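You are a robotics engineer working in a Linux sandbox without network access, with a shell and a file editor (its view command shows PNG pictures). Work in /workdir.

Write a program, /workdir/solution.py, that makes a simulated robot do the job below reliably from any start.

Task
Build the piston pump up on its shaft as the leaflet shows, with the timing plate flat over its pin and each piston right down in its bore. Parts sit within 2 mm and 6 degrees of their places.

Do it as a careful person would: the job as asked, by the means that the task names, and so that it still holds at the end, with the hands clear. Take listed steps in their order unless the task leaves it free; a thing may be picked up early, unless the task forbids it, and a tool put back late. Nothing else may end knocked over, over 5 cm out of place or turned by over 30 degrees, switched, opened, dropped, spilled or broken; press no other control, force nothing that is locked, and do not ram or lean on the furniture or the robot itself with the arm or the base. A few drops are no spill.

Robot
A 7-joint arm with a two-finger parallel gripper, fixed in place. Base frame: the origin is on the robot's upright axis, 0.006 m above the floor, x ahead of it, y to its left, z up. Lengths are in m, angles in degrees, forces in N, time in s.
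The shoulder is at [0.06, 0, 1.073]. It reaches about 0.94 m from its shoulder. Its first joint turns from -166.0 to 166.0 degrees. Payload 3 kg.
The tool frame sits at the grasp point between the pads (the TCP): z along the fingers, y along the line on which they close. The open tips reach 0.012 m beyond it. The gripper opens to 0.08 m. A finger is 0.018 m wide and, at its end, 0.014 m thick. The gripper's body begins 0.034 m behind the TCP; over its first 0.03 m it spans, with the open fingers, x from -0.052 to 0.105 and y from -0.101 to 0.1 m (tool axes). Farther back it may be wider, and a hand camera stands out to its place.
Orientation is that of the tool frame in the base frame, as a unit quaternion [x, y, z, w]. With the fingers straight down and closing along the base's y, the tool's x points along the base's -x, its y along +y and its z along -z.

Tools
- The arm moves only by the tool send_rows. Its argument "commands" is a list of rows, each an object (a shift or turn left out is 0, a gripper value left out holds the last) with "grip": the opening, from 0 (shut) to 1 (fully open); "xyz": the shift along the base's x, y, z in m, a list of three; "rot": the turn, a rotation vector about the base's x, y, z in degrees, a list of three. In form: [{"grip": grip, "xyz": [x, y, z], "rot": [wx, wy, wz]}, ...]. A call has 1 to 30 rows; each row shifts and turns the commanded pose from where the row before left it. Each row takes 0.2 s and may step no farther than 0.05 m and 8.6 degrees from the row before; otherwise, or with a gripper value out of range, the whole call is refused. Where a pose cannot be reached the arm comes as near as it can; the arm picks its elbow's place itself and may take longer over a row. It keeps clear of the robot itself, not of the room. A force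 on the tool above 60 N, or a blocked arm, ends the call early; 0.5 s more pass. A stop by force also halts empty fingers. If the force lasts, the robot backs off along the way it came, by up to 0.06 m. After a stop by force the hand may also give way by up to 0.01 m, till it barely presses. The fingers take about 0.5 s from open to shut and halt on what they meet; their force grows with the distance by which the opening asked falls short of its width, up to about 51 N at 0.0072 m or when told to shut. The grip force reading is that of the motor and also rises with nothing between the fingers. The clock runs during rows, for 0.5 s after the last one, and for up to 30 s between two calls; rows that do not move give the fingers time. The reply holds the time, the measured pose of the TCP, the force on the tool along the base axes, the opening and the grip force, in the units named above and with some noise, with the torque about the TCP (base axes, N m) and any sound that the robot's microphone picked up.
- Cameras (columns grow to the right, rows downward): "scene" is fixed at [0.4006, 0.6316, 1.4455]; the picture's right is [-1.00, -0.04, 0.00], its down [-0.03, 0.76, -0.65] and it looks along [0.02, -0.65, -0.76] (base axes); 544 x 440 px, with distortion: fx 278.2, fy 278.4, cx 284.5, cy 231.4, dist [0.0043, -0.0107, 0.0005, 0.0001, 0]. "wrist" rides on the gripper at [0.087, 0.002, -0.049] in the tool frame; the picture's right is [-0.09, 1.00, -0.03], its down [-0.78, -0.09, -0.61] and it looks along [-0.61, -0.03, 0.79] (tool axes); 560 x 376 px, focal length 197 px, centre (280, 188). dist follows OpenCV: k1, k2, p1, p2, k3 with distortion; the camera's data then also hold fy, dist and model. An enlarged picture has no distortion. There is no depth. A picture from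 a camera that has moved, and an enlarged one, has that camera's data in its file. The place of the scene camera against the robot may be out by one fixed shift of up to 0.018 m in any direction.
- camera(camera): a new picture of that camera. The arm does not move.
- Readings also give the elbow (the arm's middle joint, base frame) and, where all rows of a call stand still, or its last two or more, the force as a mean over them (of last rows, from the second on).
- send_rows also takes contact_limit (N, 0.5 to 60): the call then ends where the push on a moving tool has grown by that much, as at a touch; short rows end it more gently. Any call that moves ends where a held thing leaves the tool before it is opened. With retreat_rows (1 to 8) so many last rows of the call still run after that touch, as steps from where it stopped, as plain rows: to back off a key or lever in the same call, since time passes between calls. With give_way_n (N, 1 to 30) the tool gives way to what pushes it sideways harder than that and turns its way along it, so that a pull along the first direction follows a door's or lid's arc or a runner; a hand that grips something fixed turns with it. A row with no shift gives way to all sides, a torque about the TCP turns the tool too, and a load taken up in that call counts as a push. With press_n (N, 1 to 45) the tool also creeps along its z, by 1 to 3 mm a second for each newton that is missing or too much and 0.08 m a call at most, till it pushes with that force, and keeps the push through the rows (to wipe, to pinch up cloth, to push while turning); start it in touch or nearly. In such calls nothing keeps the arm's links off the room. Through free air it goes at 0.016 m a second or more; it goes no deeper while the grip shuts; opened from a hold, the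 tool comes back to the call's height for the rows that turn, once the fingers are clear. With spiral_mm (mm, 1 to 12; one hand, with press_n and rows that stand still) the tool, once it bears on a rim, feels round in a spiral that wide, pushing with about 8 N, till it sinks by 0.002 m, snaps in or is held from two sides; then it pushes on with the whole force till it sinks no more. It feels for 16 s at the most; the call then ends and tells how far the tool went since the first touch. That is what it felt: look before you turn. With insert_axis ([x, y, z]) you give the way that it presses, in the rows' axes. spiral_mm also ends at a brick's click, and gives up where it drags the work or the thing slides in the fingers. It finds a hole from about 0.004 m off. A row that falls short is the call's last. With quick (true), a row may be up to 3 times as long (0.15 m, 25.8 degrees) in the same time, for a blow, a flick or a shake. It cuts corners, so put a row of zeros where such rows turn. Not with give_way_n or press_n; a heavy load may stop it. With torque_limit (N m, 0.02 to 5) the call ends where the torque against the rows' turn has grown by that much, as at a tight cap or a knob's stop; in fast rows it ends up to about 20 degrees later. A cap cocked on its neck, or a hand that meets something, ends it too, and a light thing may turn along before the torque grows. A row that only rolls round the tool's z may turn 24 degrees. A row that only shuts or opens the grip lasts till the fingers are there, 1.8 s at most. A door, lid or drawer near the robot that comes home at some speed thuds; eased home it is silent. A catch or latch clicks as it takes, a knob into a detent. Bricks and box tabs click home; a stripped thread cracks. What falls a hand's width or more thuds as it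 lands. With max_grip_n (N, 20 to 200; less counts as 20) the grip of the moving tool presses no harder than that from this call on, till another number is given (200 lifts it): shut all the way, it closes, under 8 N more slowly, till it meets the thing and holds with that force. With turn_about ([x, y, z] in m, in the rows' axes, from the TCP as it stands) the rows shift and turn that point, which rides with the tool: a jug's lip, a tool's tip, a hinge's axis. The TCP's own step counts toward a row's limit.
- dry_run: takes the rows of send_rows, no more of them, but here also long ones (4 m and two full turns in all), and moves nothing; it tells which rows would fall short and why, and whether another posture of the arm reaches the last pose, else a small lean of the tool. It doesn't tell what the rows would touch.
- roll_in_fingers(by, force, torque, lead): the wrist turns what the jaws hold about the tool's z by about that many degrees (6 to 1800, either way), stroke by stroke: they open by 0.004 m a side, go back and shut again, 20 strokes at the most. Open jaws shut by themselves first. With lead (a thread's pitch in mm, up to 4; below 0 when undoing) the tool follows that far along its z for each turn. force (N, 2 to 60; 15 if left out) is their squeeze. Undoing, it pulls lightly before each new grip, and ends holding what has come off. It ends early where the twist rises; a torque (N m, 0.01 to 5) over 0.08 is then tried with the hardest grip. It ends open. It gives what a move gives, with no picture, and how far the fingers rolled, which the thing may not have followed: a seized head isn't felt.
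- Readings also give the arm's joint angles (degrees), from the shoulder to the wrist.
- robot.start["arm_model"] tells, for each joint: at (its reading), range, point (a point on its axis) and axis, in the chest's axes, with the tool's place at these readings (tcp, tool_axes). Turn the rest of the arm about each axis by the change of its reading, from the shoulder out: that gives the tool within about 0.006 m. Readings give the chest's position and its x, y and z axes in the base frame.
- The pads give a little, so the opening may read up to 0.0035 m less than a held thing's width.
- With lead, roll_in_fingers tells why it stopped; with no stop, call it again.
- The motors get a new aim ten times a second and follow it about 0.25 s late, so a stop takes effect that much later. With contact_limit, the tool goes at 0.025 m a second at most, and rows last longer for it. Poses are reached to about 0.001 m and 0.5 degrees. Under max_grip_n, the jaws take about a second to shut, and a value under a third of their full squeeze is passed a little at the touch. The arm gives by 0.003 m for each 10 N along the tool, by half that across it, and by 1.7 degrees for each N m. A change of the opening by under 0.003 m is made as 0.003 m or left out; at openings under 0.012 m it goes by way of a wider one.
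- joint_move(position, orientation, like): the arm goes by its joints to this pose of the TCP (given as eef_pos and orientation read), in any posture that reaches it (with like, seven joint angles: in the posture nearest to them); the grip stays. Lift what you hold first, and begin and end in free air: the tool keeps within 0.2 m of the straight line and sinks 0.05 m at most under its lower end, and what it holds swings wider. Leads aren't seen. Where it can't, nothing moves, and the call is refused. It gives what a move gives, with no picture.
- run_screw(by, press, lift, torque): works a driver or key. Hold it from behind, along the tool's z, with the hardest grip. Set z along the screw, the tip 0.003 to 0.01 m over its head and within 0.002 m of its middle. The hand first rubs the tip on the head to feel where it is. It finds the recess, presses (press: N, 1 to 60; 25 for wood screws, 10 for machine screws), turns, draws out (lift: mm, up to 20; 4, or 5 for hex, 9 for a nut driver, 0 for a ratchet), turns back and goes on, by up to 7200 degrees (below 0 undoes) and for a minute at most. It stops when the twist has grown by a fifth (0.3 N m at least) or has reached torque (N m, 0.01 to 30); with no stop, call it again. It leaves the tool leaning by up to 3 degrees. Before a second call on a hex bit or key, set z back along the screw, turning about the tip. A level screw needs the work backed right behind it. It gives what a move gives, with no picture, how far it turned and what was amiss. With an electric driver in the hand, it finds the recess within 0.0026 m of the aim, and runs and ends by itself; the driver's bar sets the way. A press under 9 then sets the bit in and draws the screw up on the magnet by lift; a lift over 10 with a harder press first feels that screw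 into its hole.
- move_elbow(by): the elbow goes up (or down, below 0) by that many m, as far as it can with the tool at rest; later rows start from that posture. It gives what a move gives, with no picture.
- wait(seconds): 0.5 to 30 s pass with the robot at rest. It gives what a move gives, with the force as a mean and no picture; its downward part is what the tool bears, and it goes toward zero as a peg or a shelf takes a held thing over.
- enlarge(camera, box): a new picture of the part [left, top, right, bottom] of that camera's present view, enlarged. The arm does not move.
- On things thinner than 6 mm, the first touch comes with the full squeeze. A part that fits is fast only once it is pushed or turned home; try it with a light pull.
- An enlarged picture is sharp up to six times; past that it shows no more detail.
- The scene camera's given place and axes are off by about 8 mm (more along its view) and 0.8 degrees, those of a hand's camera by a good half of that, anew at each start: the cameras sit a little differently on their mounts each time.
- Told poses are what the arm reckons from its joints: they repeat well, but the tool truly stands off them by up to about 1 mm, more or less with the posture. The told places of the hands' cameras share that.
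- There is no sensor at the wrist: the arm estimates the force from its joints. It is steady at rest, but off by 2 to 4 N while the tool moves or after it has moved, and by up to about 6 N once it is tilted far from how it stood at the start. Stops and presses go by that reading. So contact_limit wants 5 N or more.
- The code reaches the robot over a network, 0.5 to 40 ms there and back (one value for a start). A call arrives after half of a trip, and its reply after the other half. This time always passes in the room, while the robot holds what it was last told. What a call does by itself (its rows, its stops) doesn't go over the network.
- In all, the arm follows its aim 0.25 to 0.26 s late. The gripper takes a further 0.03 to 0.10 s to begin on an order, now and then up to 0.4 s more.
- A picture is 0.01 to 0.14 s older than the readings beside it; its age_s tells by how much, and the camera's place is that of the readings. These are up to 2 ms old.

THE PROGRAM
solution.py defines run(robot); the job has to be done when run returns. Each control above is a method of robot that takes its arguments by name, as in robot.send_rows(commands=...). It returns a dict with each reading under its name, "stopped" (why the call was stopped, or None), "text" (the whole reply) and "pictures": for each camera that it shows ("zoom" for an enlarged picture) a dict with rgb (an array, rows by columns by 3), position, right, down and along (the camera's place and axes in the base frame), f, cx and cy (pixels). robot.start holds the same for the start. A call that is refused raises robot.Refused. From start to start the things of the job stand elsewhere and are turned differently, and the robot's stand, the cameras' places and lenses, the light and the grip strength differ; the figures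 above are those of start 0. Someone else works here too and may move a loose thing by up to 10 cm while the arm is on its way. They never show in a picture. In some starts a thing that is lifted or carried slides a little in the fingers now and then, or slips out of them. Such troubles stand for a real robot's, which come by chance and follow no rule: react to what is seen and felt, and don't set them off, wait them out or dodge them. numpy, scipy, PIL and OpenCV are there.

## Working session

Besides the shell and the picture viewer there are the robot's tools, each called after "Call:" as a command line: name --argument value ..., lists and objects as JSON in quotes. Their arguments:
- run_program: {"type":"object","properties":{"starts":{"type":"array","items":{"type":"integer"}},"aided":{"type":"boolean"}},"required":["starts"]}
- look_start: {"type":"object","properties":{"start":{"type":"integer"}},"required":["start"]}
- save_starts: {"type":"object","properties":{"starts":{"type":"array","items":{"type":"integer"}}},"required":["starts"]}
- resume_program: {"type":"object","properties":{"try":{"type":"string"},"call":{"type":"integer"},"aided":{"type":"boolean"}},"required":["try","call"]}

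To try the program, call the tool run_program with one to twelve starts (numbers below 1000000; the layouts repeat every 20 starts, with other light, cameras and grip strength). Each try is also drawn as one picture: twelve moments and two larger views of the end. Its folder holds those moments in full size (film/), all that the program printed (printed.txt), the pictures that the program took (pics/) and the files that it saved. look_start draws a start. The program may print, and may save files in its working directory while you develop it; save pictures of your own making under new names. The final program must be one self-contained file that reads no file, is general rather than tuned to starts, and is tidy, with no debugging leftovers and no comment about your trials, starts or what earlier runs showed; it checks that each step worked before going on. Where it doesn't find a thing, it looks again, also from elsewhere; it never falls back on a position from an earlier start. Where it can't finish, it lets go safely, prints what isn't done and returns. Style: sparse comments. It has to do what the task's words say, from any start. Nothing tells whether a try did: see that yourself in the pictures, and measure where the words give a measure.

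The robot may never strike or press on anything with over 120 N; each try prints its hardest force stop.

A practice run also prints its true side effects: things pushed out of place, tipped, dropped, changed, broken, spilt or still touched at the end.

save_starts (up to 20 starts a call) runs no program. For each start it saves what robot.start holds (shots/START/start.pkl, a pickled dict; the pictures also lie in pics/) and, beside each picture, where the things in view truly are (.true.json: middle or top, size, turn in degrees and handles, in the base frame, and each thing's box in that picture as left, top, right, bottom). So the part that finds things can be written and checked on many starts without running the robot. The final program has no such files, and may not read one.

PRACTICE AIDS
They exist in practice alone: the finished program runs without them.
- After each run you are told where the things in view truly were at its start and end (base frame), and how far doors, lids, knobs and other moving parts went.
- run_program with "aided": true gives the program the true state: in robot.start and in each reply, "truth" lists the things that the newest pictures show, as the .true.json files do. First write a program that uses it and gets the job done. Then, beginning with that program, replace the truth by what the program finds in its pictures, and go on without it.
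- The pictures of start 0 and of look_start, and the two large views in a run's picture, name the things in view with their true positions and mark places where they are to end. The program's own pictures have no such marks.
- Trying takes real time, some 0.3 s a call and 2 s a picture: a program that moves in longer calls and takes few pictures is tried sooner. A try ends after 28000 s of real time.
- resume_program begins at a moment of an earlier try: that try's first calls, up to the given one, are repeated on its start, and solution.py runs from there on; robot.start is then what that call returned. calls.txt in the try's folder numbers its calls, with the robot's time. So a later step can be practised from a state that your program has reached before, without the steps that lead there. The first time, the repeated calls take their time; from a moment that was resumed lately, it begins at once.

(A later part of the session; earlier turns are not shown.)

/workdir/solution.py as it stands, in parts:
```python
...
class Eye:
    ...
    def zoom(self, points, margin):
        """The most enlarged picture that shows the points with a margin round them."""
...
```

```bash
cd /workdir && cat src/b_vision.py
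```

```text
# ---------------------------------------------------------------- vision

RESTING = (8, 8, 2, 0.02, 0.02, 10)
SLIDING = (3, 3, 0.001, 0.001, 0.001, 0.5)
SWIVELLING = (1, 1, 0.001, 0.001, 0.001, 3)
FREE = (4, 4, 4, 5, 5, 5)
FAINT, LIKELY, SURE, CLEAR = 0.35, 0.41, 0.48, 0.6
PALE, RICH = 0.11, 0.2
BORDER = 35


def camera_pose(picture):
    axes = np.array([picture["right"], picture["down"], picture["along"]]).T
    return frame(Rotation.from_matrix(axes).as_matrix(), 1000 * np.array(picture["position"]))


def edge_field(image):
    """Edge strength (0 to 1) and doubled direction as complex numbers, blind to polarity."""
    gx = cv2.Sobel(image, cv2.CV_32F, 1, 0, scale=0.125)
    gy = cv2.Sobel(image, cv2.CV_32F, 0, 1, scale=0.125)
    power = (gx * gx + gy * gy).mean(2)
    floor = max(1.0, 8 * float(np.median(power))) + 0.5 * cv2.GaussianBlur(power, (0, 0), 2)
    parts = np.dstack([(gx * gx - gy * gy).mean(2), (2 * gx * gy).mean(2)]) / (power + floor)[..., None]
    return cv2.GaussianBlur(parts, (0, 0), 0.7).view(np.complex64)[..., 0]


def peaks(score, least, spacing):
    top = cv2.dilate(score, np.ones((2 * spacing + 1,) * 2, np.uint8))
    rows, cols = np.nonzero((score >= top) & (score > least))
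    return sorted(zip(rows, cols), key=lambda cell: -score[cell])


def warmth(rgb):
    return (rgb[..., 0] - rgb[..., 2]) / (rgb.sum(-1) + 30)


def coppery(rgb, full):
    """How surely (0 to 1) a colour is that of copper or brass, which has the `full` warmth."""
    red = 5 * (rgb[..., 1] - rgb[..., 2]) < rgb[..., 0] - rgb[..., 2]
    return ~red * np.clip(2 * warmth(rgb) / full - 1, 0, 1)


class Shot:
    """A picture with its camera. `fix` corrects the camera's told pose."""

    def __init__(self, picture, fix):
        self.rgb = picture["rgb"].astype(np.float32)
        self.image = cv2.GaussianBlur(20 * np.sqrt(self.rgb + 16), (0, 0), 0.7)
        self.size = np.array(self.rgb.shape[1::-1])
        self.f, self.centre = picture["f"], np.array([picture["cx"], picture["cy"]]) - 0.5
        self.told = camera_pose(picture)
        self.pose = self.told @ fix
        self.grain = max(1.5, 2.5 * float(np.median(abs(np.diff(self.image, axis=1)))))
        self.fields = {}

    @property
    def eye(self):
        return self.pose[:3, 3]

    def pixels(self, seen):
        return self.centre + self.f * seen[..., :2] / np.maximum(seen[..., 2:], 1)

    def project(self, points):
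        return self.pixels(apply(inv(self.pose), points))

    def shows(self, pixels, margin=4):
        return ((pixels > margin) & (pixels < self.size - 1 - margin)).all(-1)

    def ray(self, pixel):
        ray = self.pose[:3, :3] @ np.r_[(pixel - self.centre) / self.f, 1]
        return ray / norm(ray)

    def at_height(self, point, z):
        return self.eye + (point - self.eye) * (z - self.eye[2]) / (point[2] - self.eye[2])

    def sample(self, image, pixels):
        return cv2.remap(image, pixels.astype(np.float32), None, cv2.INTER_LINEAR,
                         borderMode=cv2.BORDER_REPLICATE)

    def from_above(self, image, middle, half, step):
        """The image laid out on the level plane through `middle`: values, places, validity."""
        x, y = np.meshgrid(*[np.arange(-half, half, step)] * 2)
        places = middle + np.dstack([x, y, 0 * x])
        pixels = self.project(places)
        return self.sample(image, pixels), places, self.shows(pixels)

    def field(self, shrink, pad):
        if (shrink, pad) not in self.fields:
            small = cv2.resize(self.image, None, fx=1 / shrink, fy=1 / shrink, interpolation=cv2.INTER_AREA)
            self.fields[shrink, pad] = sliding_window_view(np.pad(edge_field(small), (pad, pad + 1)),
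                                                           (2 * pad + 1,) * 2)
        return self.fields[shrink, pad]

    def marks(self, pixels, normals, reach):
        """Offsets and strengths (0 to 1) of the strongest edges along each normal."""
        offsets = np.arange(-reach - 1, reach + 1.01, 0.5)
        across = pixels[:, None] + offsets[:, None] * normals[:, None]
        along = (normals[:, ::-1] * [1, -1])[:, None]
        strip = [self.sample(self.image, across + k * along) for k in range(-2, 3)]
        profile = np.mean(strip, 0)
        slope = norm(profile[:, 2:] - profile[:, :-2], axis=2) / np.sqrt(3)
        askew = np.mean(np.square(strip[3] - strip[1]), 2)[:, 2:-2]
        a, b, c = slope[:, :-2], slope[:, 1:-1], slope[:, 2:]
        peak = (b > a) & (b >= c)
        where = offsets[2:-2] + 0.25 * peak * (a - c) / np.minimum(a - 2 * b + c, -1e-6)
        strength = peak * b ** 2 / (b ** 2 + self.grain ** 2 + 3 * askew)
        best = np.argsort(-strength, 1)[:, :6]
        return np.take_along_axis(where, best, 1), np.take_along_axis(strength, best, 1)


def normals_of(pairs):
    tangents = pairs[1] - pairs[0]
    return tangents[:, ::-1] * [1, -1] / (norm(tangents, axis=1, keepdims=True) + 1e-12)


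def snap(views, spread, widths):
    """Finds the parameters that lay model edges on the pictures' edges.

    views: (shot, outline, function from parameters to the shape's matrix in the camera).
    spread: how far each parameter is expected from 0. Returns them and the edges' support.
    """
    x = np.zeros(len(spread))
    stiffness = 1 / np.square(spread)
    for width in widths:
        found = []
        for shot, outline, placed in views:
            pairs = shot.pixels(apply(placed(x), outline))
            inside = shot.shows(pairs[0])
            if inside.sum() < 12:
                return x, 0.0
            points, pixels, normals = outline[0, inside], pairs[0, inside], normals_of(pairs)[inside]
            slopes = [((shot.pixels(apply(placed(x + 1e-3 * e), points)) - pixels) * normals).sum(1) / 1e-3
                      for e in np.eye(len(x))]
            found.append((np.transpose(slopes), *shot.marks(pixels, normals, np.ceil(2.5 * width + 1))))
        slopes, offsets, strengths = (np.vstack(column) for column in zip(*found))
        step = np.zeros(len(x))
        for _ in range(10):
            likely = strengths * np.exp(-0.5 * ((offsets - (slopes @ step)[:, None]) / width) ** 2)
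            weights = likely / (likely.sum(1, keepdims=True) + 0.15)
            step = np.linalg.solve(slopes.T @ (slopes * weights.sum(1)[:, None]) + np.diag(stiffness),
                                   slopes.T @ (weights * offsets).sum(1) - stiffness * x)
        x = x + step
    return x, float(likely.max(1).mean())


def refine(shot, body, spread, others=(), widths=(2.5, 1.5, 1, 1)):
    to_camera, size = inv(shot.pose), frame(body.scale * np.eye(3))
    view = (shot, body.outline(shot.eye, others), lambda x: to_camera @ nudged(body.pose, x) @ size)
    x, support = snap([view], spread, widths)
    return body.at(nudged(body.pose, x), support)


def locate(shot, guesses, reach, spread=RESTING, others=(), keep=3):
    """Slides each guessed body up to `reach` over the picture and refines the best matches."""
    per_mm = shot.f / max(apply(inv(shot.pose), guesses[0].place)[2], 40)
    shrink = max(1, int(round(0.45 * per_mm)))
    pad = int(np.ceil(reach * per_mm / shrink))
    windows = shot.field(shrink, pad)
    matches = []
    for body in guesses:
        pairs = shot.project(apply(body.pose, body.scale * body.outline(shot.eye, others)))
        inside = shot.shows(pairs[0])
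        if inside.sum() < max(40, 0.6 * len(inside)):
            continue
        cols, rows = np.round((pairs[0, inside] + 0.5) / shrink - 0.5).astype(int).T
        directions = (normals_of(pairs)[inside] @ [1, -1j]) ** 2
        score = np.tensordot(directions.astype(np.complex64), windows[rows, cols], 1).real / len(rows)
        cell = np.unravel_index(score.argmax(), score.shape)
        ray = shot.ray(shot.project(body.place) + shrink * (np.array(cell[::-1]) - pad))
        place = shot.eye + ray * norm(body.place - shot.eye)
        if spread[2] < spread[0]:
            place = shot.at_height(place, body.place[2])
        matches.append((score[cell], body.at(frame(body.pose[:3, :3], place))))
    matches.sort(key=lambda match: -match[0])
    widths = np.geomspace(1.2 * shrink + 0.5, 1, 4).tolist() + [1]
    return max((refine(shot, body, spread, others, widths) for _, body in matches[:keep]),
               key=lambda body: body.support, default=guesses[0].at(guesses[0].pose))


def colour_fits(shot, body):
    """Whether a part has its colour on top or at the side."""
    part = PARTS[body.shape]
    r, z = part.width / 2, -6 if part is GUIDE else 0
    top = np.c_[polar(r - 1.5, np.arange(0, 360, 15)), np.full(24, z)]
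    side = np.c_[polar(r, bearing(body.local(shot.eye)) + np.linspace(-50, 50, 24)), np.full(24, z - 3.5)]
    colours = shot.sample(shot.rgb, shot.project(apply(body.pose, body.scale * np.stack([top, side]))))
    warm = np.median(warmth(colours), 1)
    return warm.max() > 0.09 if part.warm else warm.min() < 0.17


def colour_match(shot, body):
    """How exactly (0 to 1) a piston's head or the guide covers a patch of its colour."""
    pixels = shot.project(body.corners()[body.shape.edges[:, 2] > -15])
    middle, step = pixels.mean(0), np.ptp(pixels, axis=0).max() / 40
    model = np.zeros((64, 64), np.uint8)
    cv2.fillConvexPoly(model, cv2.convexHull(np.int32((pixels - middle) / step + 32.5)), 1)
    rgb = shot.sample(shot.rgb, middle + step * np.dstack(np.meshgrid(*[np.arange(-32, 32)] * 2)))
    return max(np.minimum(model, patch).sum() / np.maximum(model, patch).sum()
               for patch in (coppery(rgb, PALE), coppery(rgb, RICH)))


def judged(shot, body):
    """A loose part with a support that also heeds its colour."""
    if PARTS[body.shape] in (PISTON, GUIDE):
        return body.at(body.pose, (body.support + colour_match(shot, body)) / 2)
    # The end of a barrel on its side mirrors the mat, which makes its edges faint.
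    mirrors = body.shape is BARREL.shape and on_its_side(body) and detail(shot, body) > 12
    return body.at(body.pose, body.support * colour_fits(shot, body) * (1.3 if mirrors else 1))


def confirmed(shot, body):
    return body.support > CLEAR or judged(shot, body).support > LIKELY


def spun(body, period, step=6):
    return [body.at(body.pose @ turn("z", a)) for a in np.arange(0, period or 1, step)]


def on_its_side(body):
    return 40 < lean(body.pose) < 140


def lying_piston(body):
    return body.shape is PISTON.shape and on_its_side(body)


def middle_of(body):
    return body.point(0, 0, -PARTS[body.shape].height / 2)


def turned_over(body):
    return body.at(body.pose @ shift(0, 0, -body.scale * PARTS[body.shape].height) @ turn("y", 180))


def tumbled(shape, middle, scale, angle):
    """A shape round a place, leaning by the angle to every side."""
    rise = shift(0, 0, scale * np.ptp(shape.edges[:, 2]) / 2)
    return [Body(shape, shift(*middle) @ turn("ZY", [toward, angle]) @ rise, scale)
            for toward in np.linspace(0, 360, 1 + int(39 * np.sin(np.radians(angle))), endpoint=False)]


def detail(shot, body):
    return np.sqrt(body.outline(shot.eye).shape[1])


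def evidence(shot, body):
    """Of two readings that fit equally well, the one that explains more edges is the better."""
    return judged(shot, body).support * detail(shot, body)


def either_end(shot, body, reach, others):
    """Fits a part of which neither the spin nor the upper end is known. A plate's faces are alike."""
    part = PARTS[body.shape]
    ways = [way for way in (body, turned_over(body))
            if part in (BARREL, GUIDE) or way.local(shot.eye)[2] >= -part.height / 2]
    return max((locate(shot, spun(way, part.period), reach, FREE, others) for way in ways),
               key=lambda seen: evidence(shot, seen))


def in_plain_view(shot, body, others):
    samples = apply(body.pose, body.scale * body.outline(shot.eye, others)[0])
    return shot.shows(shot.project(samples)).sum() > 0.65 * body.outline(shot.eye).shape[1]


def readings(shot, part, middle, scale, others):
    """Fits of a part that lies anyhow round a place."""
    angles = {GUIDE: (0, 25, 90, 115, 155, 180), BARREL: (0, 12, 25, 38, 70, 90)}.get(part, (0, 10, 20, 32, 45, 58))
    shape = part.shape if part is GUIDE else plain_shape(part.shape)
    fits = [locate(shot, tumbled(shape, middle, scale, angle), 2 + part.width / 2, FREE, others) for angle in angles]
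    fits = [fit for fit in fits if fit.support > FAINT and in_plain_view(shot, fit, others)]
    if part is GUIDE:
        return fits
    return [either_end(shot, Body(part.shape, fit.pose, scale), 1, others)
            for fit in sorted(fits, key=lambda fit: -fit.support)[:2]]


def likeliest(shot, fits):
    return max((fit for fit in fits if judged(shot, fit).support > SURE),
               key=lambda fit: evidence(shot, fit), default=None)


def ring_kernel(inner, outer, size):
    r = np.hypot(*np.mgrid[-size:size + 1, -size:size + 1])
    ring = ((r >= inner) & (r <= outer)).astype(np.float32)
    return ring / ring.sum()


def green_rings(shot, middle):
    """Places that look like the port block: green round a grey face, dark further out."""
    rgb, places, valid = shot.from_above(shot.rgb, middle, 450, 3)
    green = valid * (rgb[..., 1] - np.maximum(rgb[..., 0], rgb[..., 2])) / (rgb.sum(2) + 30)
    face, body, around = (cv2.filter2D(green, -1, ring_kernel(a, b, 24)) for a, b in ((0, 9), (12, 14), (21, 24)))
    return [places[cell] for cell in peaks(body - np.maximum(face, around), 0.015, 15)]


def level_edges(shot, middle, half, step):
    """The edge field on the level plane through `middle`, with its places and validity."""
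    soft = cv2.GaussianBlur(shot.image, (0, 0), max(0.3, 0.5 * step * shot.f / norm(middle - shot.eye)))
    image, places, valid = shot.from_above(soft, middle, half, step)
    return edge_field(image) * valid, places, valid


def round_spots(shot, middle, half, radius):
    """Places of level circles of about this radius at the height of `middle`."""
    step = 1.2
    field, places, _ = level_edges(shot, middle, half, step)
    size = int(radius / step) + 2
    y, x = np.mgrid[-size:size + 1, -size:size + 1]
    ring, angle = ring_kernel(radius / step - 0.6, radius / step + 0.6, size), 2 * np.arctan2(y, x)
    score = (cv2.filter2D(field.real.copy(), -1, ring * np.cos(angle))
             + cv2.filter2D(field.imag.copy(), -1, ring * np.sin(angle)))
    return [places[cell] for cell in peaks(score, 0.2, 12)[:6]]


def warm_spots(shot, middle, half, levels=(RICH,)):
    """Places of small copper or brass patches, as seen on the plane through `middle`."""
    rgb, places, valid = shot.from_above(shot.rgb, middle, half, 1.0)
    warm = valid * np.mean([coppery(rgb, full) for full in levels], 0)
    score = cv2.GaussianBlur(warm, (0, 0), 6) - cv2.GaussianBlur(warm, (0, 0), 20)
    return [places[cell] for cell in peaks(score, 0.12, 7)[:20]]


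def busy_spots(shot, middle, half):
    field, places, _ = level_edges(shot, middle, half, 2)
    score = cv2.GaussianBlur((abs(field) > 0.6).astype(np.float32), (0, 0), 10)
    return [places[cell] for cell in peaks(score, 0.12, 8)[:16]]


def stem_of(shot, head):
    """The level direction in which a bundle of lines, a shiny stem, leaves a piston's head; else None."""
    half, step = 48, 0.6
    field = level_edges(shot, head, half, step)[0]
    ways = np.exp(1j * np.radians(np.arange(360)))
    strip = np.add.outer(np.arange(8, 44), 1j * np.arange(-6, 6.1, step)).ravel()
    cells = np.round((half * (1 + 1j) + np.outer(ways, strip)) / step)
    score = -(field[cells.imag.astype(int), cells.real.astype(int)].mean(1) / ways ** 2).real
    way = ways[score.argmax()]
    return np.array([way.real, way.imag, 0]) if score.max() > 0.25 else None


def fallen_piston(sights, scale):
    """The piston that suits these sights (eye, head, stem); what they leave open is taken as level."""
    level = np.diag([0, 0, 0.004])
    weight, total, planes = level.copy(), level @ sights[0][1], level.copy()
    for eye, head, stem in sights:
        ray = (head - eye) / norm(head - eye)
        across, normal = np.eye(3) - np.outer(ray, ray), np.cross(ray, stem)
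        weight, total, planes = weight + across, total + across @ head, planes + np.outer(normal, normal)
    axis = np.linalg.eigh(planes)[1][:, 0]
    axis *= -np.sign(np.cross(ray, axis) @ normal)
    pose = shift(*np.linalg.solve(weight, total)) @ turn("ZY", [bearing(axis), np.degrees(np.arccos(axis[2]))])
    return Body(PISTON.shape, pose @ shift(0, 0, 5 * scale), scale)
```

Call:
run_program --starts '[100,101,102,103,104,105,106,107,108,109,110,111]' --aided false

```text
start 100: the program ran to its end; ended at 636 s after 455 calls; force stops 0; side effects: none; picture: runs/039_start100/film.png
truly, at the start (base frame, m): timing plate middle [0.578, 0.42, 0.753], turned -11.0 degrees; piston barrel middle [0.396, 0.44, 0.761], turned -86.0 degrees; retainer guide middle [0.352, 0.391, 0.749], turned 32.0 degrees; retainer plate middle [0.516, 0.495, 0.752], turned -40.0 degrees; thrust plate middle [0.843, 0.007, 0.753], turned -51.0 degrees; slipper piston middle [0.717, 0.171, 0.768], turned -141.0 degrees; slipper piston middle [0.788, 0.172, 0.768], turned -51.0 degrees; slipper piston middle [0.792, 0.136, 0.768], turned -75.0 degrees; slipper piston middle [0.837, 0.07, 0.768], turned 5.0 degrees; slipper piston middle [0.682, 0.123, 0.768], turned -31.0 degrees; slipper piston middle [0.73, 0.076, 0.768], turned -59.0 degrees; slipper piston middle [0.787, 0.055, 0.768], turned -122.0 degrees; piston pump board middle [0.631, 0.264, 0.748], turned -51.0 degrees
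truly, at the end (base frame, m): timing plate middle [0.697, 0.318, 0.785], turned -51.0 degrees; piston barrel middle [0.698, 0.319, 0.808], turned -102.0 degrees; retainer plate middle [0.697, 0.319, 0.836], turned -50.0 degrees; thrust plate middle [0.698, 0.318, 0.853], turned -114.0 degrees; slipper piston middle [0.706, 0.302, 0.822], turned -19.0 degrees; slipper piston middle [0.69, 0.302, 0.822], turned -17.0 degrees; port block middle [0.697, 0.318, 0.801], turned -51.0 degrees; piston pump board middle [0.631, 0.264, 0.748], turned -51.0 degrees; leaflet middle [0.894, 0.517, 0.867], turned -67.0 degrees

start 101: the program ran to its end; ended at 800 s after 707 calls; force stops 0; side effects: none; picture: runs/039_start101/film.png
truly, at the start (base frame, m): timing plate middle [0.544, 0.38, 0.764], turned -16.0 degrees; piston barrel middle [0.555, 0.119, 0.773], turned -39.0 degrees; retainer guide middle [0.474, 0.336, 0.761], turned -55.0 degrees; retainer plate middle [0.489, 0.46, 0.763], turned -45.0 degrees; thrust plate middle [0.77, -0.056, 0.765], turned -56.0 degrees; slipper piston middle [0.705, 0.15, 0.78], turned -56.0 degrees; slipper piston middle [0.663, 0.085, 0.78], turned -31.0 degrees; slipper piston middle [0.755, 0.077, 0.78], turned -56.0 degrees; slipper piston middle [0.782, -0.002, 0.78], turned 35.0 degrees; slipper piston middle [0.615, 0.075, 0.78], turned 56.0 degrees; slipper piston middle [0.684, 0.038, 0.78], turned 81.0 degrees; slipper piston middle [0.638, -0.056, 0.78], turned -158.0 degrees
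truly, at the end (base frame, m): timing plate middle [0.656, 0.269, 0.797], turned -55.0 degrees; piston barrel middle [0.656, 0.269, 0.82], turned -57.0 degrees; retainer plate middle [0.656, 0.269, 0.849], turned -56.0 degrees; thrust plate middle [0.656, 0.269, 0.865], turned -22.0 degrees; slipper piston middle [0.643, 0.282, 0.834], turned 40.0 degrees; slipper piston middle [0.662, 0.252, 0.834], turned 3.0 degrees; slipper piston middle [0.646, 0.253, 0.834], turned 64.0 degrees; slipper piston middle [0.658, 0.287, 0.834], turned 116.0 degrees; port block middle [0.656, 0.269, 0.813], turned -56.0 degrees; piston pump board middle [0.583, 0.22, 0.76], turned -56.0 degrees; leaflet middle [0.795, 0.474, 0.879], turned -47.0 degrees

start 102: the program ran to its end; ended at 676 s after 521 calls; force stops 0; side effects: none; picture: runs/039_start102/film.png
truly, at the start (base frame, m): timing plate middle [0.377, 0.541, 0.75], turned 1.0 degrees; piston barrel middle [0.443, 0.388, 0.759], turned -25.0 degrees; retainer guide middle [0.275, 0.436, 0.746], turned -79.0 degrees; retainer plate middle [0.299, 0.603, 0.749], turned -28.0 degrees; thrust plate middle [0.734, 0.194, 0.751], turned -9.0 degrees; slipper piston middle [0.605, 0.364, 0.766], turned -39.0 degrees; slipper piston middle [0.641, 0.336, 0.766], turned -39.0 degrees; slipper piston middle [0.714, 0.343, 0.766], turned -159.0 degrees; slipper piston middle [0.666, 0.245, 0.766], turned -44.0 degrees; slipper piston middle [0.567, 0.255, 0.766], turned 169.0 degrees; slipper piston middle [0.582, 0.21, 0.766], turned 178.0 degrees; slipper piston middle [0.636, 0.17, 0.766], turned 85.0 degrees; piston pump board middle [0.463, 0.395, 0.745], turned -39.0 degrees
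truly, at the end (base frame, m): timing plate middle [0.519, 0.465, 0.784], turned -39.0 degrees; piston barrel middle [0.519, 0.465, 0.807], turned -38.0 degrees; retainer plate middle [0.519, 0.465, 0.837], turned -38.0 degrees; thrust plate middle [0.519, 0.464, 0.853], turned 16.0 degrees; slipper piston middle [0.531, 0.45, 0.822], turned -105.0 degrees; slipper piston middle [0.515, 0.446, 0.822], turned 174.0 degrees; port block middle [0.519, 0.464, 0.8], turned -39.0 degrees; piston pump board middle [0.464, 0.396, 0.745], turned -39.0 degrees; leaflet middle [0.698, 0.667, 0.864], turned -26.0 degrees

start 103: the program ran to its end; ended at 790 s after 627 calls; force stops 0; side effects: none; picture: runs/039_start103/film.png
truly, at the start (base frame, m): timing plate middle [0.432, 0.375, 0.761], turned 3.0 degrees; piston barrel middle [0.487, 0.169, 0.77], turned 29.0 degrees; retainer guide middle [0.422, 0.122, 0.757], turned 65.0 degrees; retainer plate middle [0.353, 0.435, 0.76], turned -26.0 degrees; thrust plate middle [0.795, 0.034, 0.762], turned -2.0 degrees; slipper piston middle [0.665, 0.204, 0.777], turned -37.0 degrees; slipper piston middle [0.701, 0.177, 0.777], turned -37.0 degrees; slipper piston middle [0.737, 0.149, 0.777], turned -37.0 degrees; slipper piston middle [0.696, 0.096, 0.777], turned 53.0 degrees; slipper piston middle [0.629, 0.095, 0.777], turned -93.0 degrees; slipper piston middle [0.657, 0.039, 0.777], turned 108.0 degrees; slipper piston middle [0.689, 0.006, 0.777], turned 144.0 degrees; piston pump board middle [0.522, 0.232, 0.756], turned -37.0 degrees; port block middle [0.575, 0.301, 0.811], turned -37.0 degrees
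truly, at the end (base frame, m): timing plate middle [0.577, 0.302, 0.795], turned -37.0 degrees; piston barrel middle [0.577, 0.302, 0.818], turned 13.0 degrees; retainer plate middle [0.577, 0.302, 0.847], turned -39.0 degrees; thrust plate middle [0.576, 0.302, 0.864], turned 25.0 degrees; slipper piston middle [0.589, 0.287, 0.833], turned 39.0 degrees; slipper piston middle [0.56, 0.294, 0.833], turned 159.0 degrees; slipper piston middle [0.573, 0.284, 0.833], turned 94.0 degrees; port block middle [0.576, 0.302, 0.811], turned -37.0 degrees; piston pump board middle [0.523, 0.232, 0.756], turned -37.0 degrees; leaflet middle [0.645, 0.519, 0.875], turned -39.0 degrees
stopped in row 8: the held thing left the tool; the commanded pose is now the measured one

start 104: the program ran to its end; ended at 682 s after 537 calls; force stops 0; side effects: none; picture: runs/039_start104/film.png
truly, at the start (base frame, m): timing plate middle [0.365, 0.571, 0.766], turned 5.0 degrees; piston barrel middle [0.308, 0.385, 0.775], turned 62.0 degrees; retainer guide middle [0.241, 0.595, 0.762], turned 56.0 degrees; retainer plate middle [0.286, 0.626, 0.765], turned -24.0 degrees; thrust plate middle [0.741, 0.25, 0.767], turned -86.0 degrees; slipper piston middle [0.597, 0.415, 0.782], turned -35.0 degrees; slipper piston middle [0.633, 0.39, 0.782], turned -35.0 degrees; slipper piston middle [0.669, 0.364, 0.782], turned -35.0 degrees; slipper piston middle [0.737, 0.35, 0.782], turned 43.0 degrees; slipper piston middle [0.52, 0.265, 0.782], turned 1.0 degrees; slipper piston middle [0.593, 0.263, 0.782], turned -152.0 degrees; slipper piston middle [0.648, 0.199, 0.782], turned 71.0 degrees
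truly, at the end (base frame, m): timing plate middle [0.508, 0.506, 0.799], turned -35.0 degrees; piston barrel middle [0.507, 0.507, 0.821], turned 68.0 degrees; retainer plate middle [0.508, 0.506, 0.85], turned -34.0 degrees; thrust plate middle [0.508, 0.507, 0.866], turned -57.0 degrees; slipper piston middle [0.52, 0.493, 0.836], turned 22.0 degrees; slipper piston middle [0.492, 0.498, 0.836], turned 3.0 degrees; slipper piston middle [0.505, 0.489, 0.835], turned 4.0 degrees; port block middle [0.507, 0.506, 0.815], turned -35.0 degrees; piston pump board middle [0.458, 0.436, 0.761], turned -35.0 degrees; leaflet middle [0.635, 0.702, 0.881], turned -43.0 degrees

start 105: the program ran to its end; ended at 682 s after 542 calls; force stops 0; side effects: none; picture: runs/039_start105/film.png
truly, at the start (base frame, m): timing plate middle [0.595, 0.342, 0.759], turned -19.0 degrees; piston barrel middle [0.456, 0.287, 0.768], turned -95.0 degrees; retainer guide middle [0.58, 0.254, 0.755], turned 57.0 degrees; retainer plate middle [0.547, 0.424, 0.758], turned -48.0 degrees; thrust plate middle [0.79, -0.1, 0.76], turned -59.0 degrees; slipper piston middle [0.691, 0.106, 0.775], turned 15.0 degrees; slipper piston middle [0.762, 0.069, 0.775], turned -59.0 degrees; slipper piston middle [0.784, 0.031, 0.775], turned -59.0 degrees; slipper piston middle [0.863, -0.035, 0.775], turned 4.0 degrees; slipper piston middle [0.657, -0.006, 0.775], turned -57.0 degrees; slipper piston middle [0.679, -0.042, 0.775], turned -128.0 degrees; slipper piston middle [0.712, -0.053, 0.775], turned -52.0 degrees
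truly, at the end (base frame, m): timing plate middle [0.697, 0.225, 0.791], turned -60.0 degrees; piston barrel middle [0.697, 0.225, 0.813], turned -111.0 degrees; retainer plate middle [0.697, 0.225, 0.842], turned -61.0 degrees; thrust plate middle [0.697, 0.225, 0.858], turned -29.0 degrees; slipper piston middle [0.687, 0.21, 0.828], turned 20.0 degrees; slipper piston middle [0.702, 0.208, 0.828], turned -30.0 degrees; port block middle [0.696, 0.225, 0.807], turned -60.0 degrees; piston pump board middle [0.624, 0.182, 0.754], turned -59.0 degrees; leaflet middle [0.956, 0.291, 0.874], turned -58.0 degrees

start 106: the program ran to its end; ended at 672 s after 506 calls; force stops 0; side effects: none; picture: runs/039_start106/film.png
truly, at the start (base frame, m): timing plate middle [0.473, 0.322, 0.756], turned -4.0 degrees; piston barrel middle [0.414, 0.154, 0.765], turned 91.0 degrees; retainer guide middle [0.457, 0.109, 0.752], turned 138.0 degrees; retainer plate middle [0.403, 0.39, 0.755], turned -33.0 degrees; thrust plate middle [0.785, -0.06, 0.757], turned -44.0 degrees; slipper piston middle [0.679, 0.13, 0.772], turned -44.0 degrees; slipper piston middle [0.711, 0.099, 0.772], turned -44.0 degrees; slipper piston middle [0.744, 0.068, 0.772], turned -44.0 degrees; slipper piston middle [0.783, 0.061, 0.772], turned 101.0 degrees; slipper piston middle [0.621, -0.012, 0.772], turned 78.0 degrees; slipper piston middle [0.661, -0.033, 0.772], turned -128.0 degrees; slipper piston middle [0.696, -0.035, 0.772], turned -20.0 degrees; piston pump board middle [0.544, 0.173, 0.751], turned -44.0 degrees; port block middle [0.603, 0.234, 0.805], turned -44.0 degrees
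truly, at the end (base frame, m): timing plate middle [0.605, 0.234, 0.789], turned -44.0 degrees; piston barrel middle [0.605, 0.235, 0.812], turned 110.0 degrees; retainer plate middle [0.605, 0.235, 0.841], turned -44.0 degrees; thrust plate middle [0.604, 0.234, 0.857], turned -11.0 degrees; slipper piston middle [0.615, 0.219, 0.826], turned 53.0 degrees; slipper piston middle [0.588, 0.228, 0.827], turned 70.0 degrees; slipper piston middle [0.599, 0.217, 0.826], turned 137.0 degrees; port block middle [0.604, 0.234, 0.805], turned -44.0 degrees; piston pump board middle [0.544, 0.173, 0.751], turned -44.0 degrees; leaflet middle [0.79, 0.369, 0.87], turned -51.0 degrees

start 107: the program ran to its end; ended at 674 s after 532 calls; force stops 0; side effects: none; picture: runs/039_start107/film.png
truly, at the start (base frame, m): timing plate middle [0.581, 0.405, 0.76], turned -19.0 degrees; piston barrel middle [0.391, 0.333, 0.769], turned -82.0 degrees; retainer guide middle [0.385, 0.492, 0.757], turned 6.0 degrees; retainer plate middle [0.533, 0.484, 0.759], turned -48.0 degrees; thrust plate middle [0.777, -0.024, 0.761], turned -59.0 degrees; slipper piston middle [0.725, 0.177, 0.776], turned -59.0 degrees; slipper piston middle [0.748, 0.14, 0.776], turned -59.0 degrees; slipper piston middle [0.77, 0.104, 0.776], turned -59.0 degrees; slipper piston middle [0.791, 0.031, 0.776], turned 134.0 degrees; slipper piston middle [0.657, 0.094, 0.776], turned -50.0 degrees; slipper piston middle [0.652, -0.01, 0.776], turned -177.0 degrees; slipper piston middle [0.688, -0.02, 0.776], turned 145.0 degrees; piston pump board middle [0.611, 0.249, 0.756], turned -59.0 degrees; port block middle [0.68, 0.292, 0.807], turned -59.0 degrees
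truly, at the end (base frame, m): timing plate middle [0.681, 0.292, 0.792], turned -59.0 degrees; piston barrel middle [0.682, 0.292, 0.813], turned -111.0 degrees; retainer plate middle [0.682, 0.292, 0.841], turned -60.0 degrees; thrust plate middle [0.681, 0.292, 0.856], turned -27.0 degrees; slipper piston middle [0.687, 0.276, 0.827], turned -28.0 degrees; slipper piston middle [0.672, 0.278, 0.827], turned -131.0 degrees; port block middle [0.681, 0.292, 0.807], turned -59.0 degrees; piston pump board middle [0.611, 0.249, 0.756], turned -59.0 degrees; leaflet middle [0.896, 0.461, 0.875], turned -71.0 degrees

start 108: the program ran to its end; ended at 699 s after 568 calls; force stops 0; side effects: none; picture: runs/039_start108/film.png
truly, at the start (base frame, m): timing plate middle [0.502, 0.463, 0.755], turned 2.0 degrees; piston barrel middle [0.333, 0.376, 0.764], turned 98.0 degrees; retainer guide middle [0.329, 0.511, 0.751], turned 175.0 degrees; retainer plate middle [0.425, 0.523, 0.754], turned -27.0 degrees; thrust plate middle [0.854, 0.114, 0.756], turned -38.0 degrees; slipper piston middle [0.728, 0.292, 0.771], turned -38.0 degrees; slipper piston middle [0.764, 0.265, 0.771], turned -38.0 degrees; slipper piston middle [0.799, 0.237, 0.771], turned -38.0 degrees; slipper piston middle [0.85, 0.236, 0.771], turned 21.0 degrees; slipper piston middle [0.673, 0.203, 0.771], turned 98.0 degrees; slipper piston middle [0.727, 0.158, 0.771], turned 90.0 degrees; slipper piston middle [0.8, 0.135, 0.771], turned 166.0 degrees
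truly, at the end (base frame, m): timing plate middle [0.643, 0.39, 0.788], turned -38.0 degrees; piston barrel middle [0.643, 0.39, 0.81], turned 64.0 degrees; retainer plate middle [0.644, 0.39, 0.84], turned -39.0 degrees; thrust plate middle [0.643, 0.39, 0.856], turned -128.0 degrees; slipper piston middle [0.639, 0.372, 0.825], turned 110.0 degrees; port block middle [0.643, 0.39, 0.804], turned -38.0 degrees; piston pump board middle [0.589, 0.322, 0.75], turned -38.0 degrees; leaflet middle [0.67, 0.621, 0.869], turned -40.0 degrees

start 109: the program ran to its end; ended at 736 s after 558 calls; force stops 0; side effects: none; picture: runs/039_start109/film.png
truly, at the start (base frame, m): timing plate middle [0.607, 0.429, 0.754], turned -9.0 degrees; piston barrel middle [0.433, 0.476, 0.763], turned -33.0 degrees; retainer guide middle [0.622, 0.242, 0.75], turned -115.0 degrees; retainer plate middle [0.542, 0.505, 0.753], turned -38.0 degrees; thrust plate middle [0.886, -0.001, 0.755], turned -54.0 degrees; slipper piston middle [0.799, 0.212, 0.77], turned -49.0 degrees; slipper piston middle [0.829, 0.177, 0.77], turned -49.0 degrees; slipper piston middle [0.859, 0.143, 0.77], turned -49.0 degrees; slipper piston middle [0.889, 0.064, 0.77], turned -146.0 degrees; slipper piston middle [0.741, 0.112, 0.77], turned -146.0 degrees; slipper piston middle [0.771, 0.077, 0.77], turned -12.0 degrees; slipper piston middle [0.812, 0.007, 0.77], turned -154.0 degrees; piston pump board middle [0.665, 0.269, 0.749], turned -49.0 degrees; port block middle [0.732, 0.326, 0.805], turned -49.0 degrees
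truly, at the end (base frame, m): timing plate middle [0.733, 0.327, 0.788], turned -50.0 degrees; piston barrel middle [0.733, 0.327, 0.811], turned -50.0 degrees; retainer plate middle [0.733, 0.327, 0.841], turned -50.0 degrees; thrust plate middle [0.733, 0.327, 0.858], turned -102.0 degrees; slipper piston middle [0.718, 0.339, 0.826], turned -36.0 degrees; slipper piston middle [0.715, 0.322, 0.826], turned -18.0 degrees; port block middle [0.733, 0.327, 0.805], turned -49.0 degrees; piston pump board middle [0.666, 0.269, 0.749], turned -49.0 degrees; leaflet middle [0.871, 0.491, 0.868], turned -53.0 degrees
stopped in row 6: the held thing left the tool; the commanded pose is now the measured one

start 110: the program ran to its end; ended at 666 s after 503 calls; force stops 0; side effects: none; picture: runs/039_start110/film.png
truly, at the start (base frame, m): timing plate middle [0.641, 0.372, 0.755], turned -17.0 degrees; piston barrel middle [0.598, 0.195, 0.763], turned -113.0 degrees; retainer guide middle [0.431, 0.451, 0.751], turned 52.0 degrees; retainer plate middle [0.59, 0.452, 0.754], turned -46.0 degrees; thrust plate middle [0.852, -0.062, 0.756], turned -57.0 degrees; slipper piston middle [0.794, 0.142, 0.77], turned -57.0 degrees; slipper piston middle [0.818, 0.106, 0.77], turned -57.0 degrees; slipper piston middle [0.842, 0.069, 0.77], turned -57.0 degrees; slipper piston middle [0.899, 0.013, 0.77], turned -132.0 degrees; slipper piston middle [0.675, 0.051, 0.77], turned -48.0 degrees; slipper piston middle [0.75, 0.019, 0.77], turned -63.0 degrees; slipper piston middle [0.807, -0.004, 0.77], turned -176.0 degrees
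truly, at the end (base frame, m): timing plate middle [0.747, 0.259, 0.787], turned -57.0 degrees; piston barrel middle [0.747, 0.259, 0.809], turned -108.0 degrees; retainer plate middle [0.747, 0.259, 0.837], turned -57.0 degrees; thrust plate middle [0.747, 0.259, 0.853], turned -114.0 degrees; slipper piston middle [0.754, 0.242, 0.823], turned -61.0 degrees; port block middle [0.747, 0.259, 0.803], turned -57.0 degrees; piston pump board middle [0.676, 0.214, 0.75], turned -57.0 degrees; leaflet middle [0.906, 0.378, 0.869], turned -62.0 degrees

start 111: the program ran to its end; ended at 609 s after 452 calls; force stops 0; side effects: none; picture: runs/039_start111/film.png
truly, at the start (base frame, m): timing plate middle [0.487, 0.412, 0.759], turned -15.0 degrees; piston barrel middle [0.443, 0.145, 0.767], turned 43.0 degrees; retainer guide middle [0.399, 0.306, 0.755], turned 169.0 degrees; retainer plate middle [0.431, 0.491, 0.758], turned -44.0 degrees; thrust plate middle [0.713, -0.034, 0.76], turned -66.0 degrees; slipper piston middle [0.653, 0.182, 0.775], turned -55.0 degrees; slipper piston middle [0.638, 0.112, 0.775], turned -60.0 degrees; slipper piston middle [0.704, 0.109, 0.775], turned -55.0 degrees; slipper piston middle [0.759, 0.06, 0.775], turned -171.0 degrees; slipper piston middle [0.578, 0.114, 0.775], turned -147.0 degrees; slipper piston middle [0.612, 0.054, 0.775], turned -99.0 degrees; slipper piston middle [0.619, -0.008, 0.775], turned 123.0 degrees
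truly, at the end (base frame, m): timing plate middle [0.599, 0.3, 0.792], turned -55.0 degrees; piston barrel middle [0.599, 0.3, 0.814], turned 47.0 degrees; retainer plate middle [0.6, 0.3, 0.843], turned -55.0 degrees; thrust plate middle [0.599, 0.3, 0.86], turned -32.0 degrees; slipper piston middle [0.606, 0.283, 0.829], turned -5.0 degrees; slipper piston middle [0.59, 0.284, 0.829], turned -140.0 degrees; port block middle [0.599, 0.3, 0.808], turned -55.0 degrees; piston pump board middle [0.528, 0.251, 0.754], turned -55.0 degrees; leaflet middle [0.817, 0.404, 0.873], turned -53.0 degrees
```

```bash
cd /workdir && python3 - <<'E'
import cv2,glob,os,numpy as np
def key(f): return int(os.path.basename(f).split('_')[0])
for name,k in (('before',-4),('after',-1)):
    ims=[]
    for s in range(100,112):
        fs=sorted(glob.glob(f'runs/039_start{s}/pics/*zoom.png'),key=key)
        f=fs[-7] if name=='before' else fs[k]
        im=cv2.resize(cv2.imread(f)[::-1,::-1],(392,263),interpolation=cv2.INTER_AREA); cv2.putText(im,f'{s} #{key(f)}',(3,14),0,.5,(0,255,255),1); ims.append(im)
    cv2.imwrite(f'dev/final_{name}.png',np.vstack([np.hstack(ims[i:i+4]) for i in range(0,12,4)]))
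E
for s in 103 109; do cat runs/039_start$s/printed.txt; grep -v "send_rows$\|enlarge$\|dry_run$\|camera$" runs/039_start$s/calls.txt | head; done; cat runs/039_start*/printed.txt | sort | uniq -c; ls runs/039_start103/pics | wc -l; cmp solution.py runs/039_start100/solution.py && echo same
```

```text
stopped in row 8: the held thing left the tool; the commanded pose is now the measured one
stopped in row 6: the held thing left the tool; the commanded pose is now the measured one
      1 stopped in row 6: the held thing left the tool; the commanded pose is now the measured one
      1 stopped in row 8: the held thing left the tool; the commanded pose is now the measured one
304
same
```

View /workdir/dev/final_before.png

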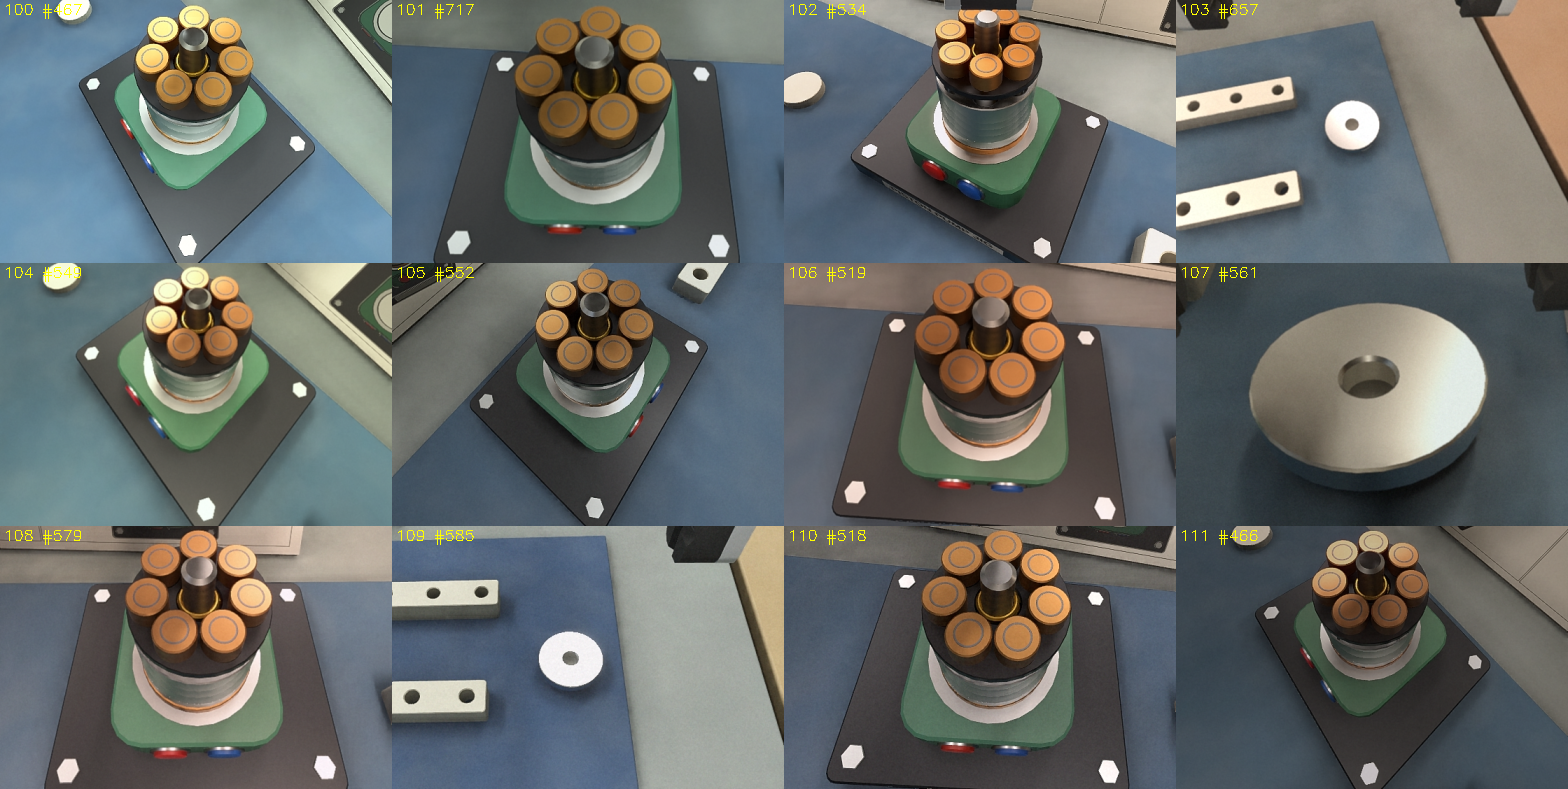

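View /workdir/runs/039_start103/film.png

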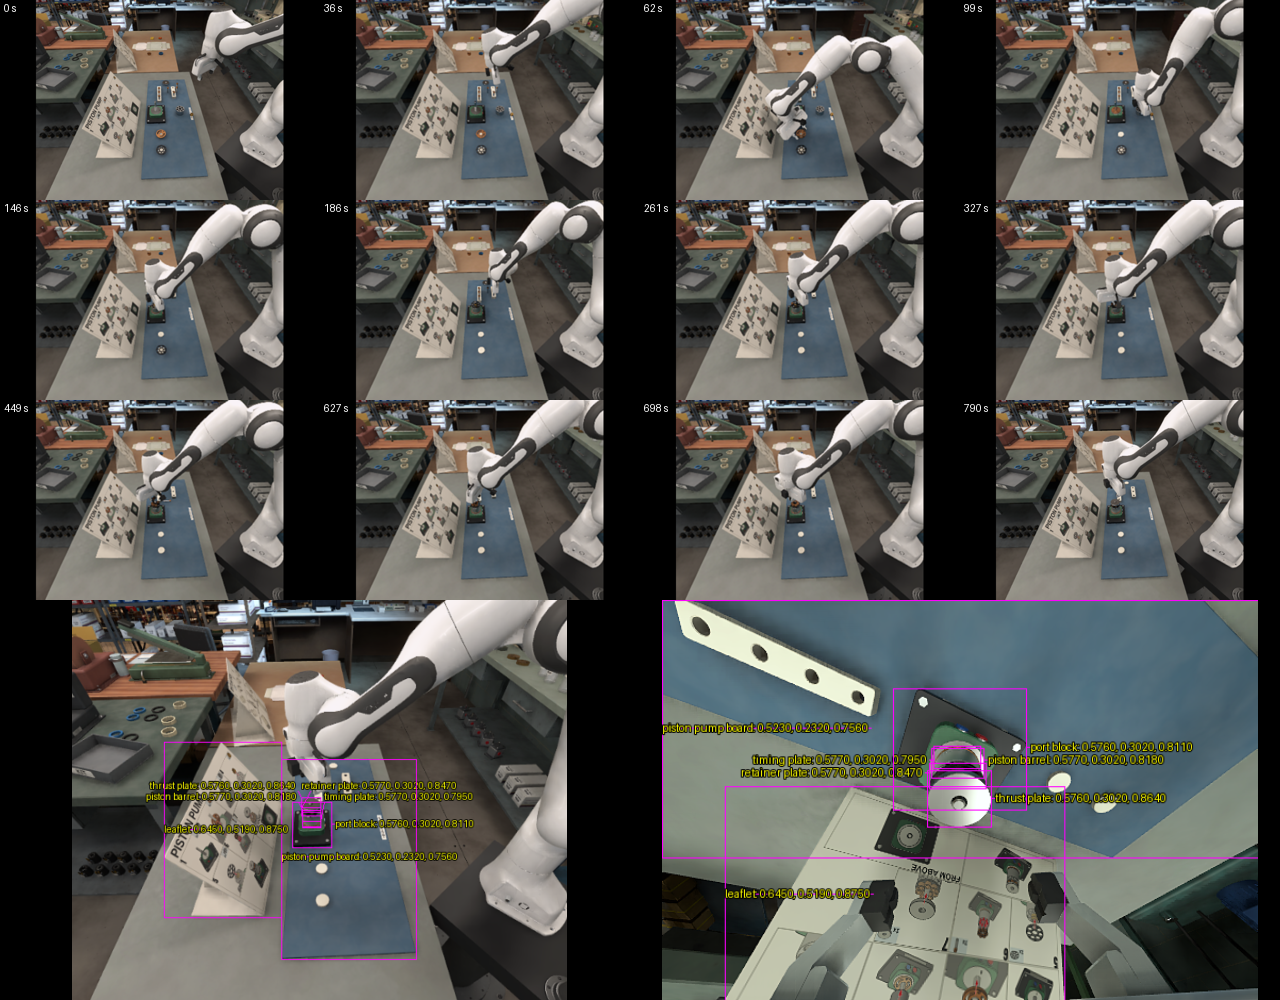

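```bash
cd /workdir && python3 - <<'E'
import cv2,glob,os,numpy as np
def key(f): return int(os.path.basename(f).split('_')[0])
ims=[]
for s in (103,107,109):
    fs=sorted(glob.glob(f'runs/039_start{s}/pics/*zoom.png'),key=key)
    for f in (fs[-11],fs[-10],fs[-4],fs[-1]):
        im=cv2.resize(cv2.imread(f)[::-1,::-1],(392,263),interpolation=cv2.INTER_AREA); cv2.putText(im,f'{s} #{key(f)}',(3,14),0,.5,(0,255,255),1); ims.append(im)
cv2.imwrite('dev/final_three.png',np.vstack([np.hstack(ims[i:i+4]) for i in range(0,12,4)]))
ims=[]
for s in (103,109):
    fs=sorted(glob.glob(f'runs/039_start{s}/pics/*zoom.png'),key=key)[17:-14]
    for f in fs:
        im=cv2.resize(cv2.imread(f)[::-1,::-1],(112,75),interpolation=cv2.INTER_AREA); cv2.putText(im,f'{s}/{key(f)}',(1,9),0,.3,(0,255,255),1); ims.append(im)
    while len(ims)%15: ims.append(0*ims[0])
cv2.imwrite('dev/final_slips.png',np.vstack([np.hstack(ims[i:i+15]) for i in range(0,len(ims),15)]))
E
```

```text
(no output)
```

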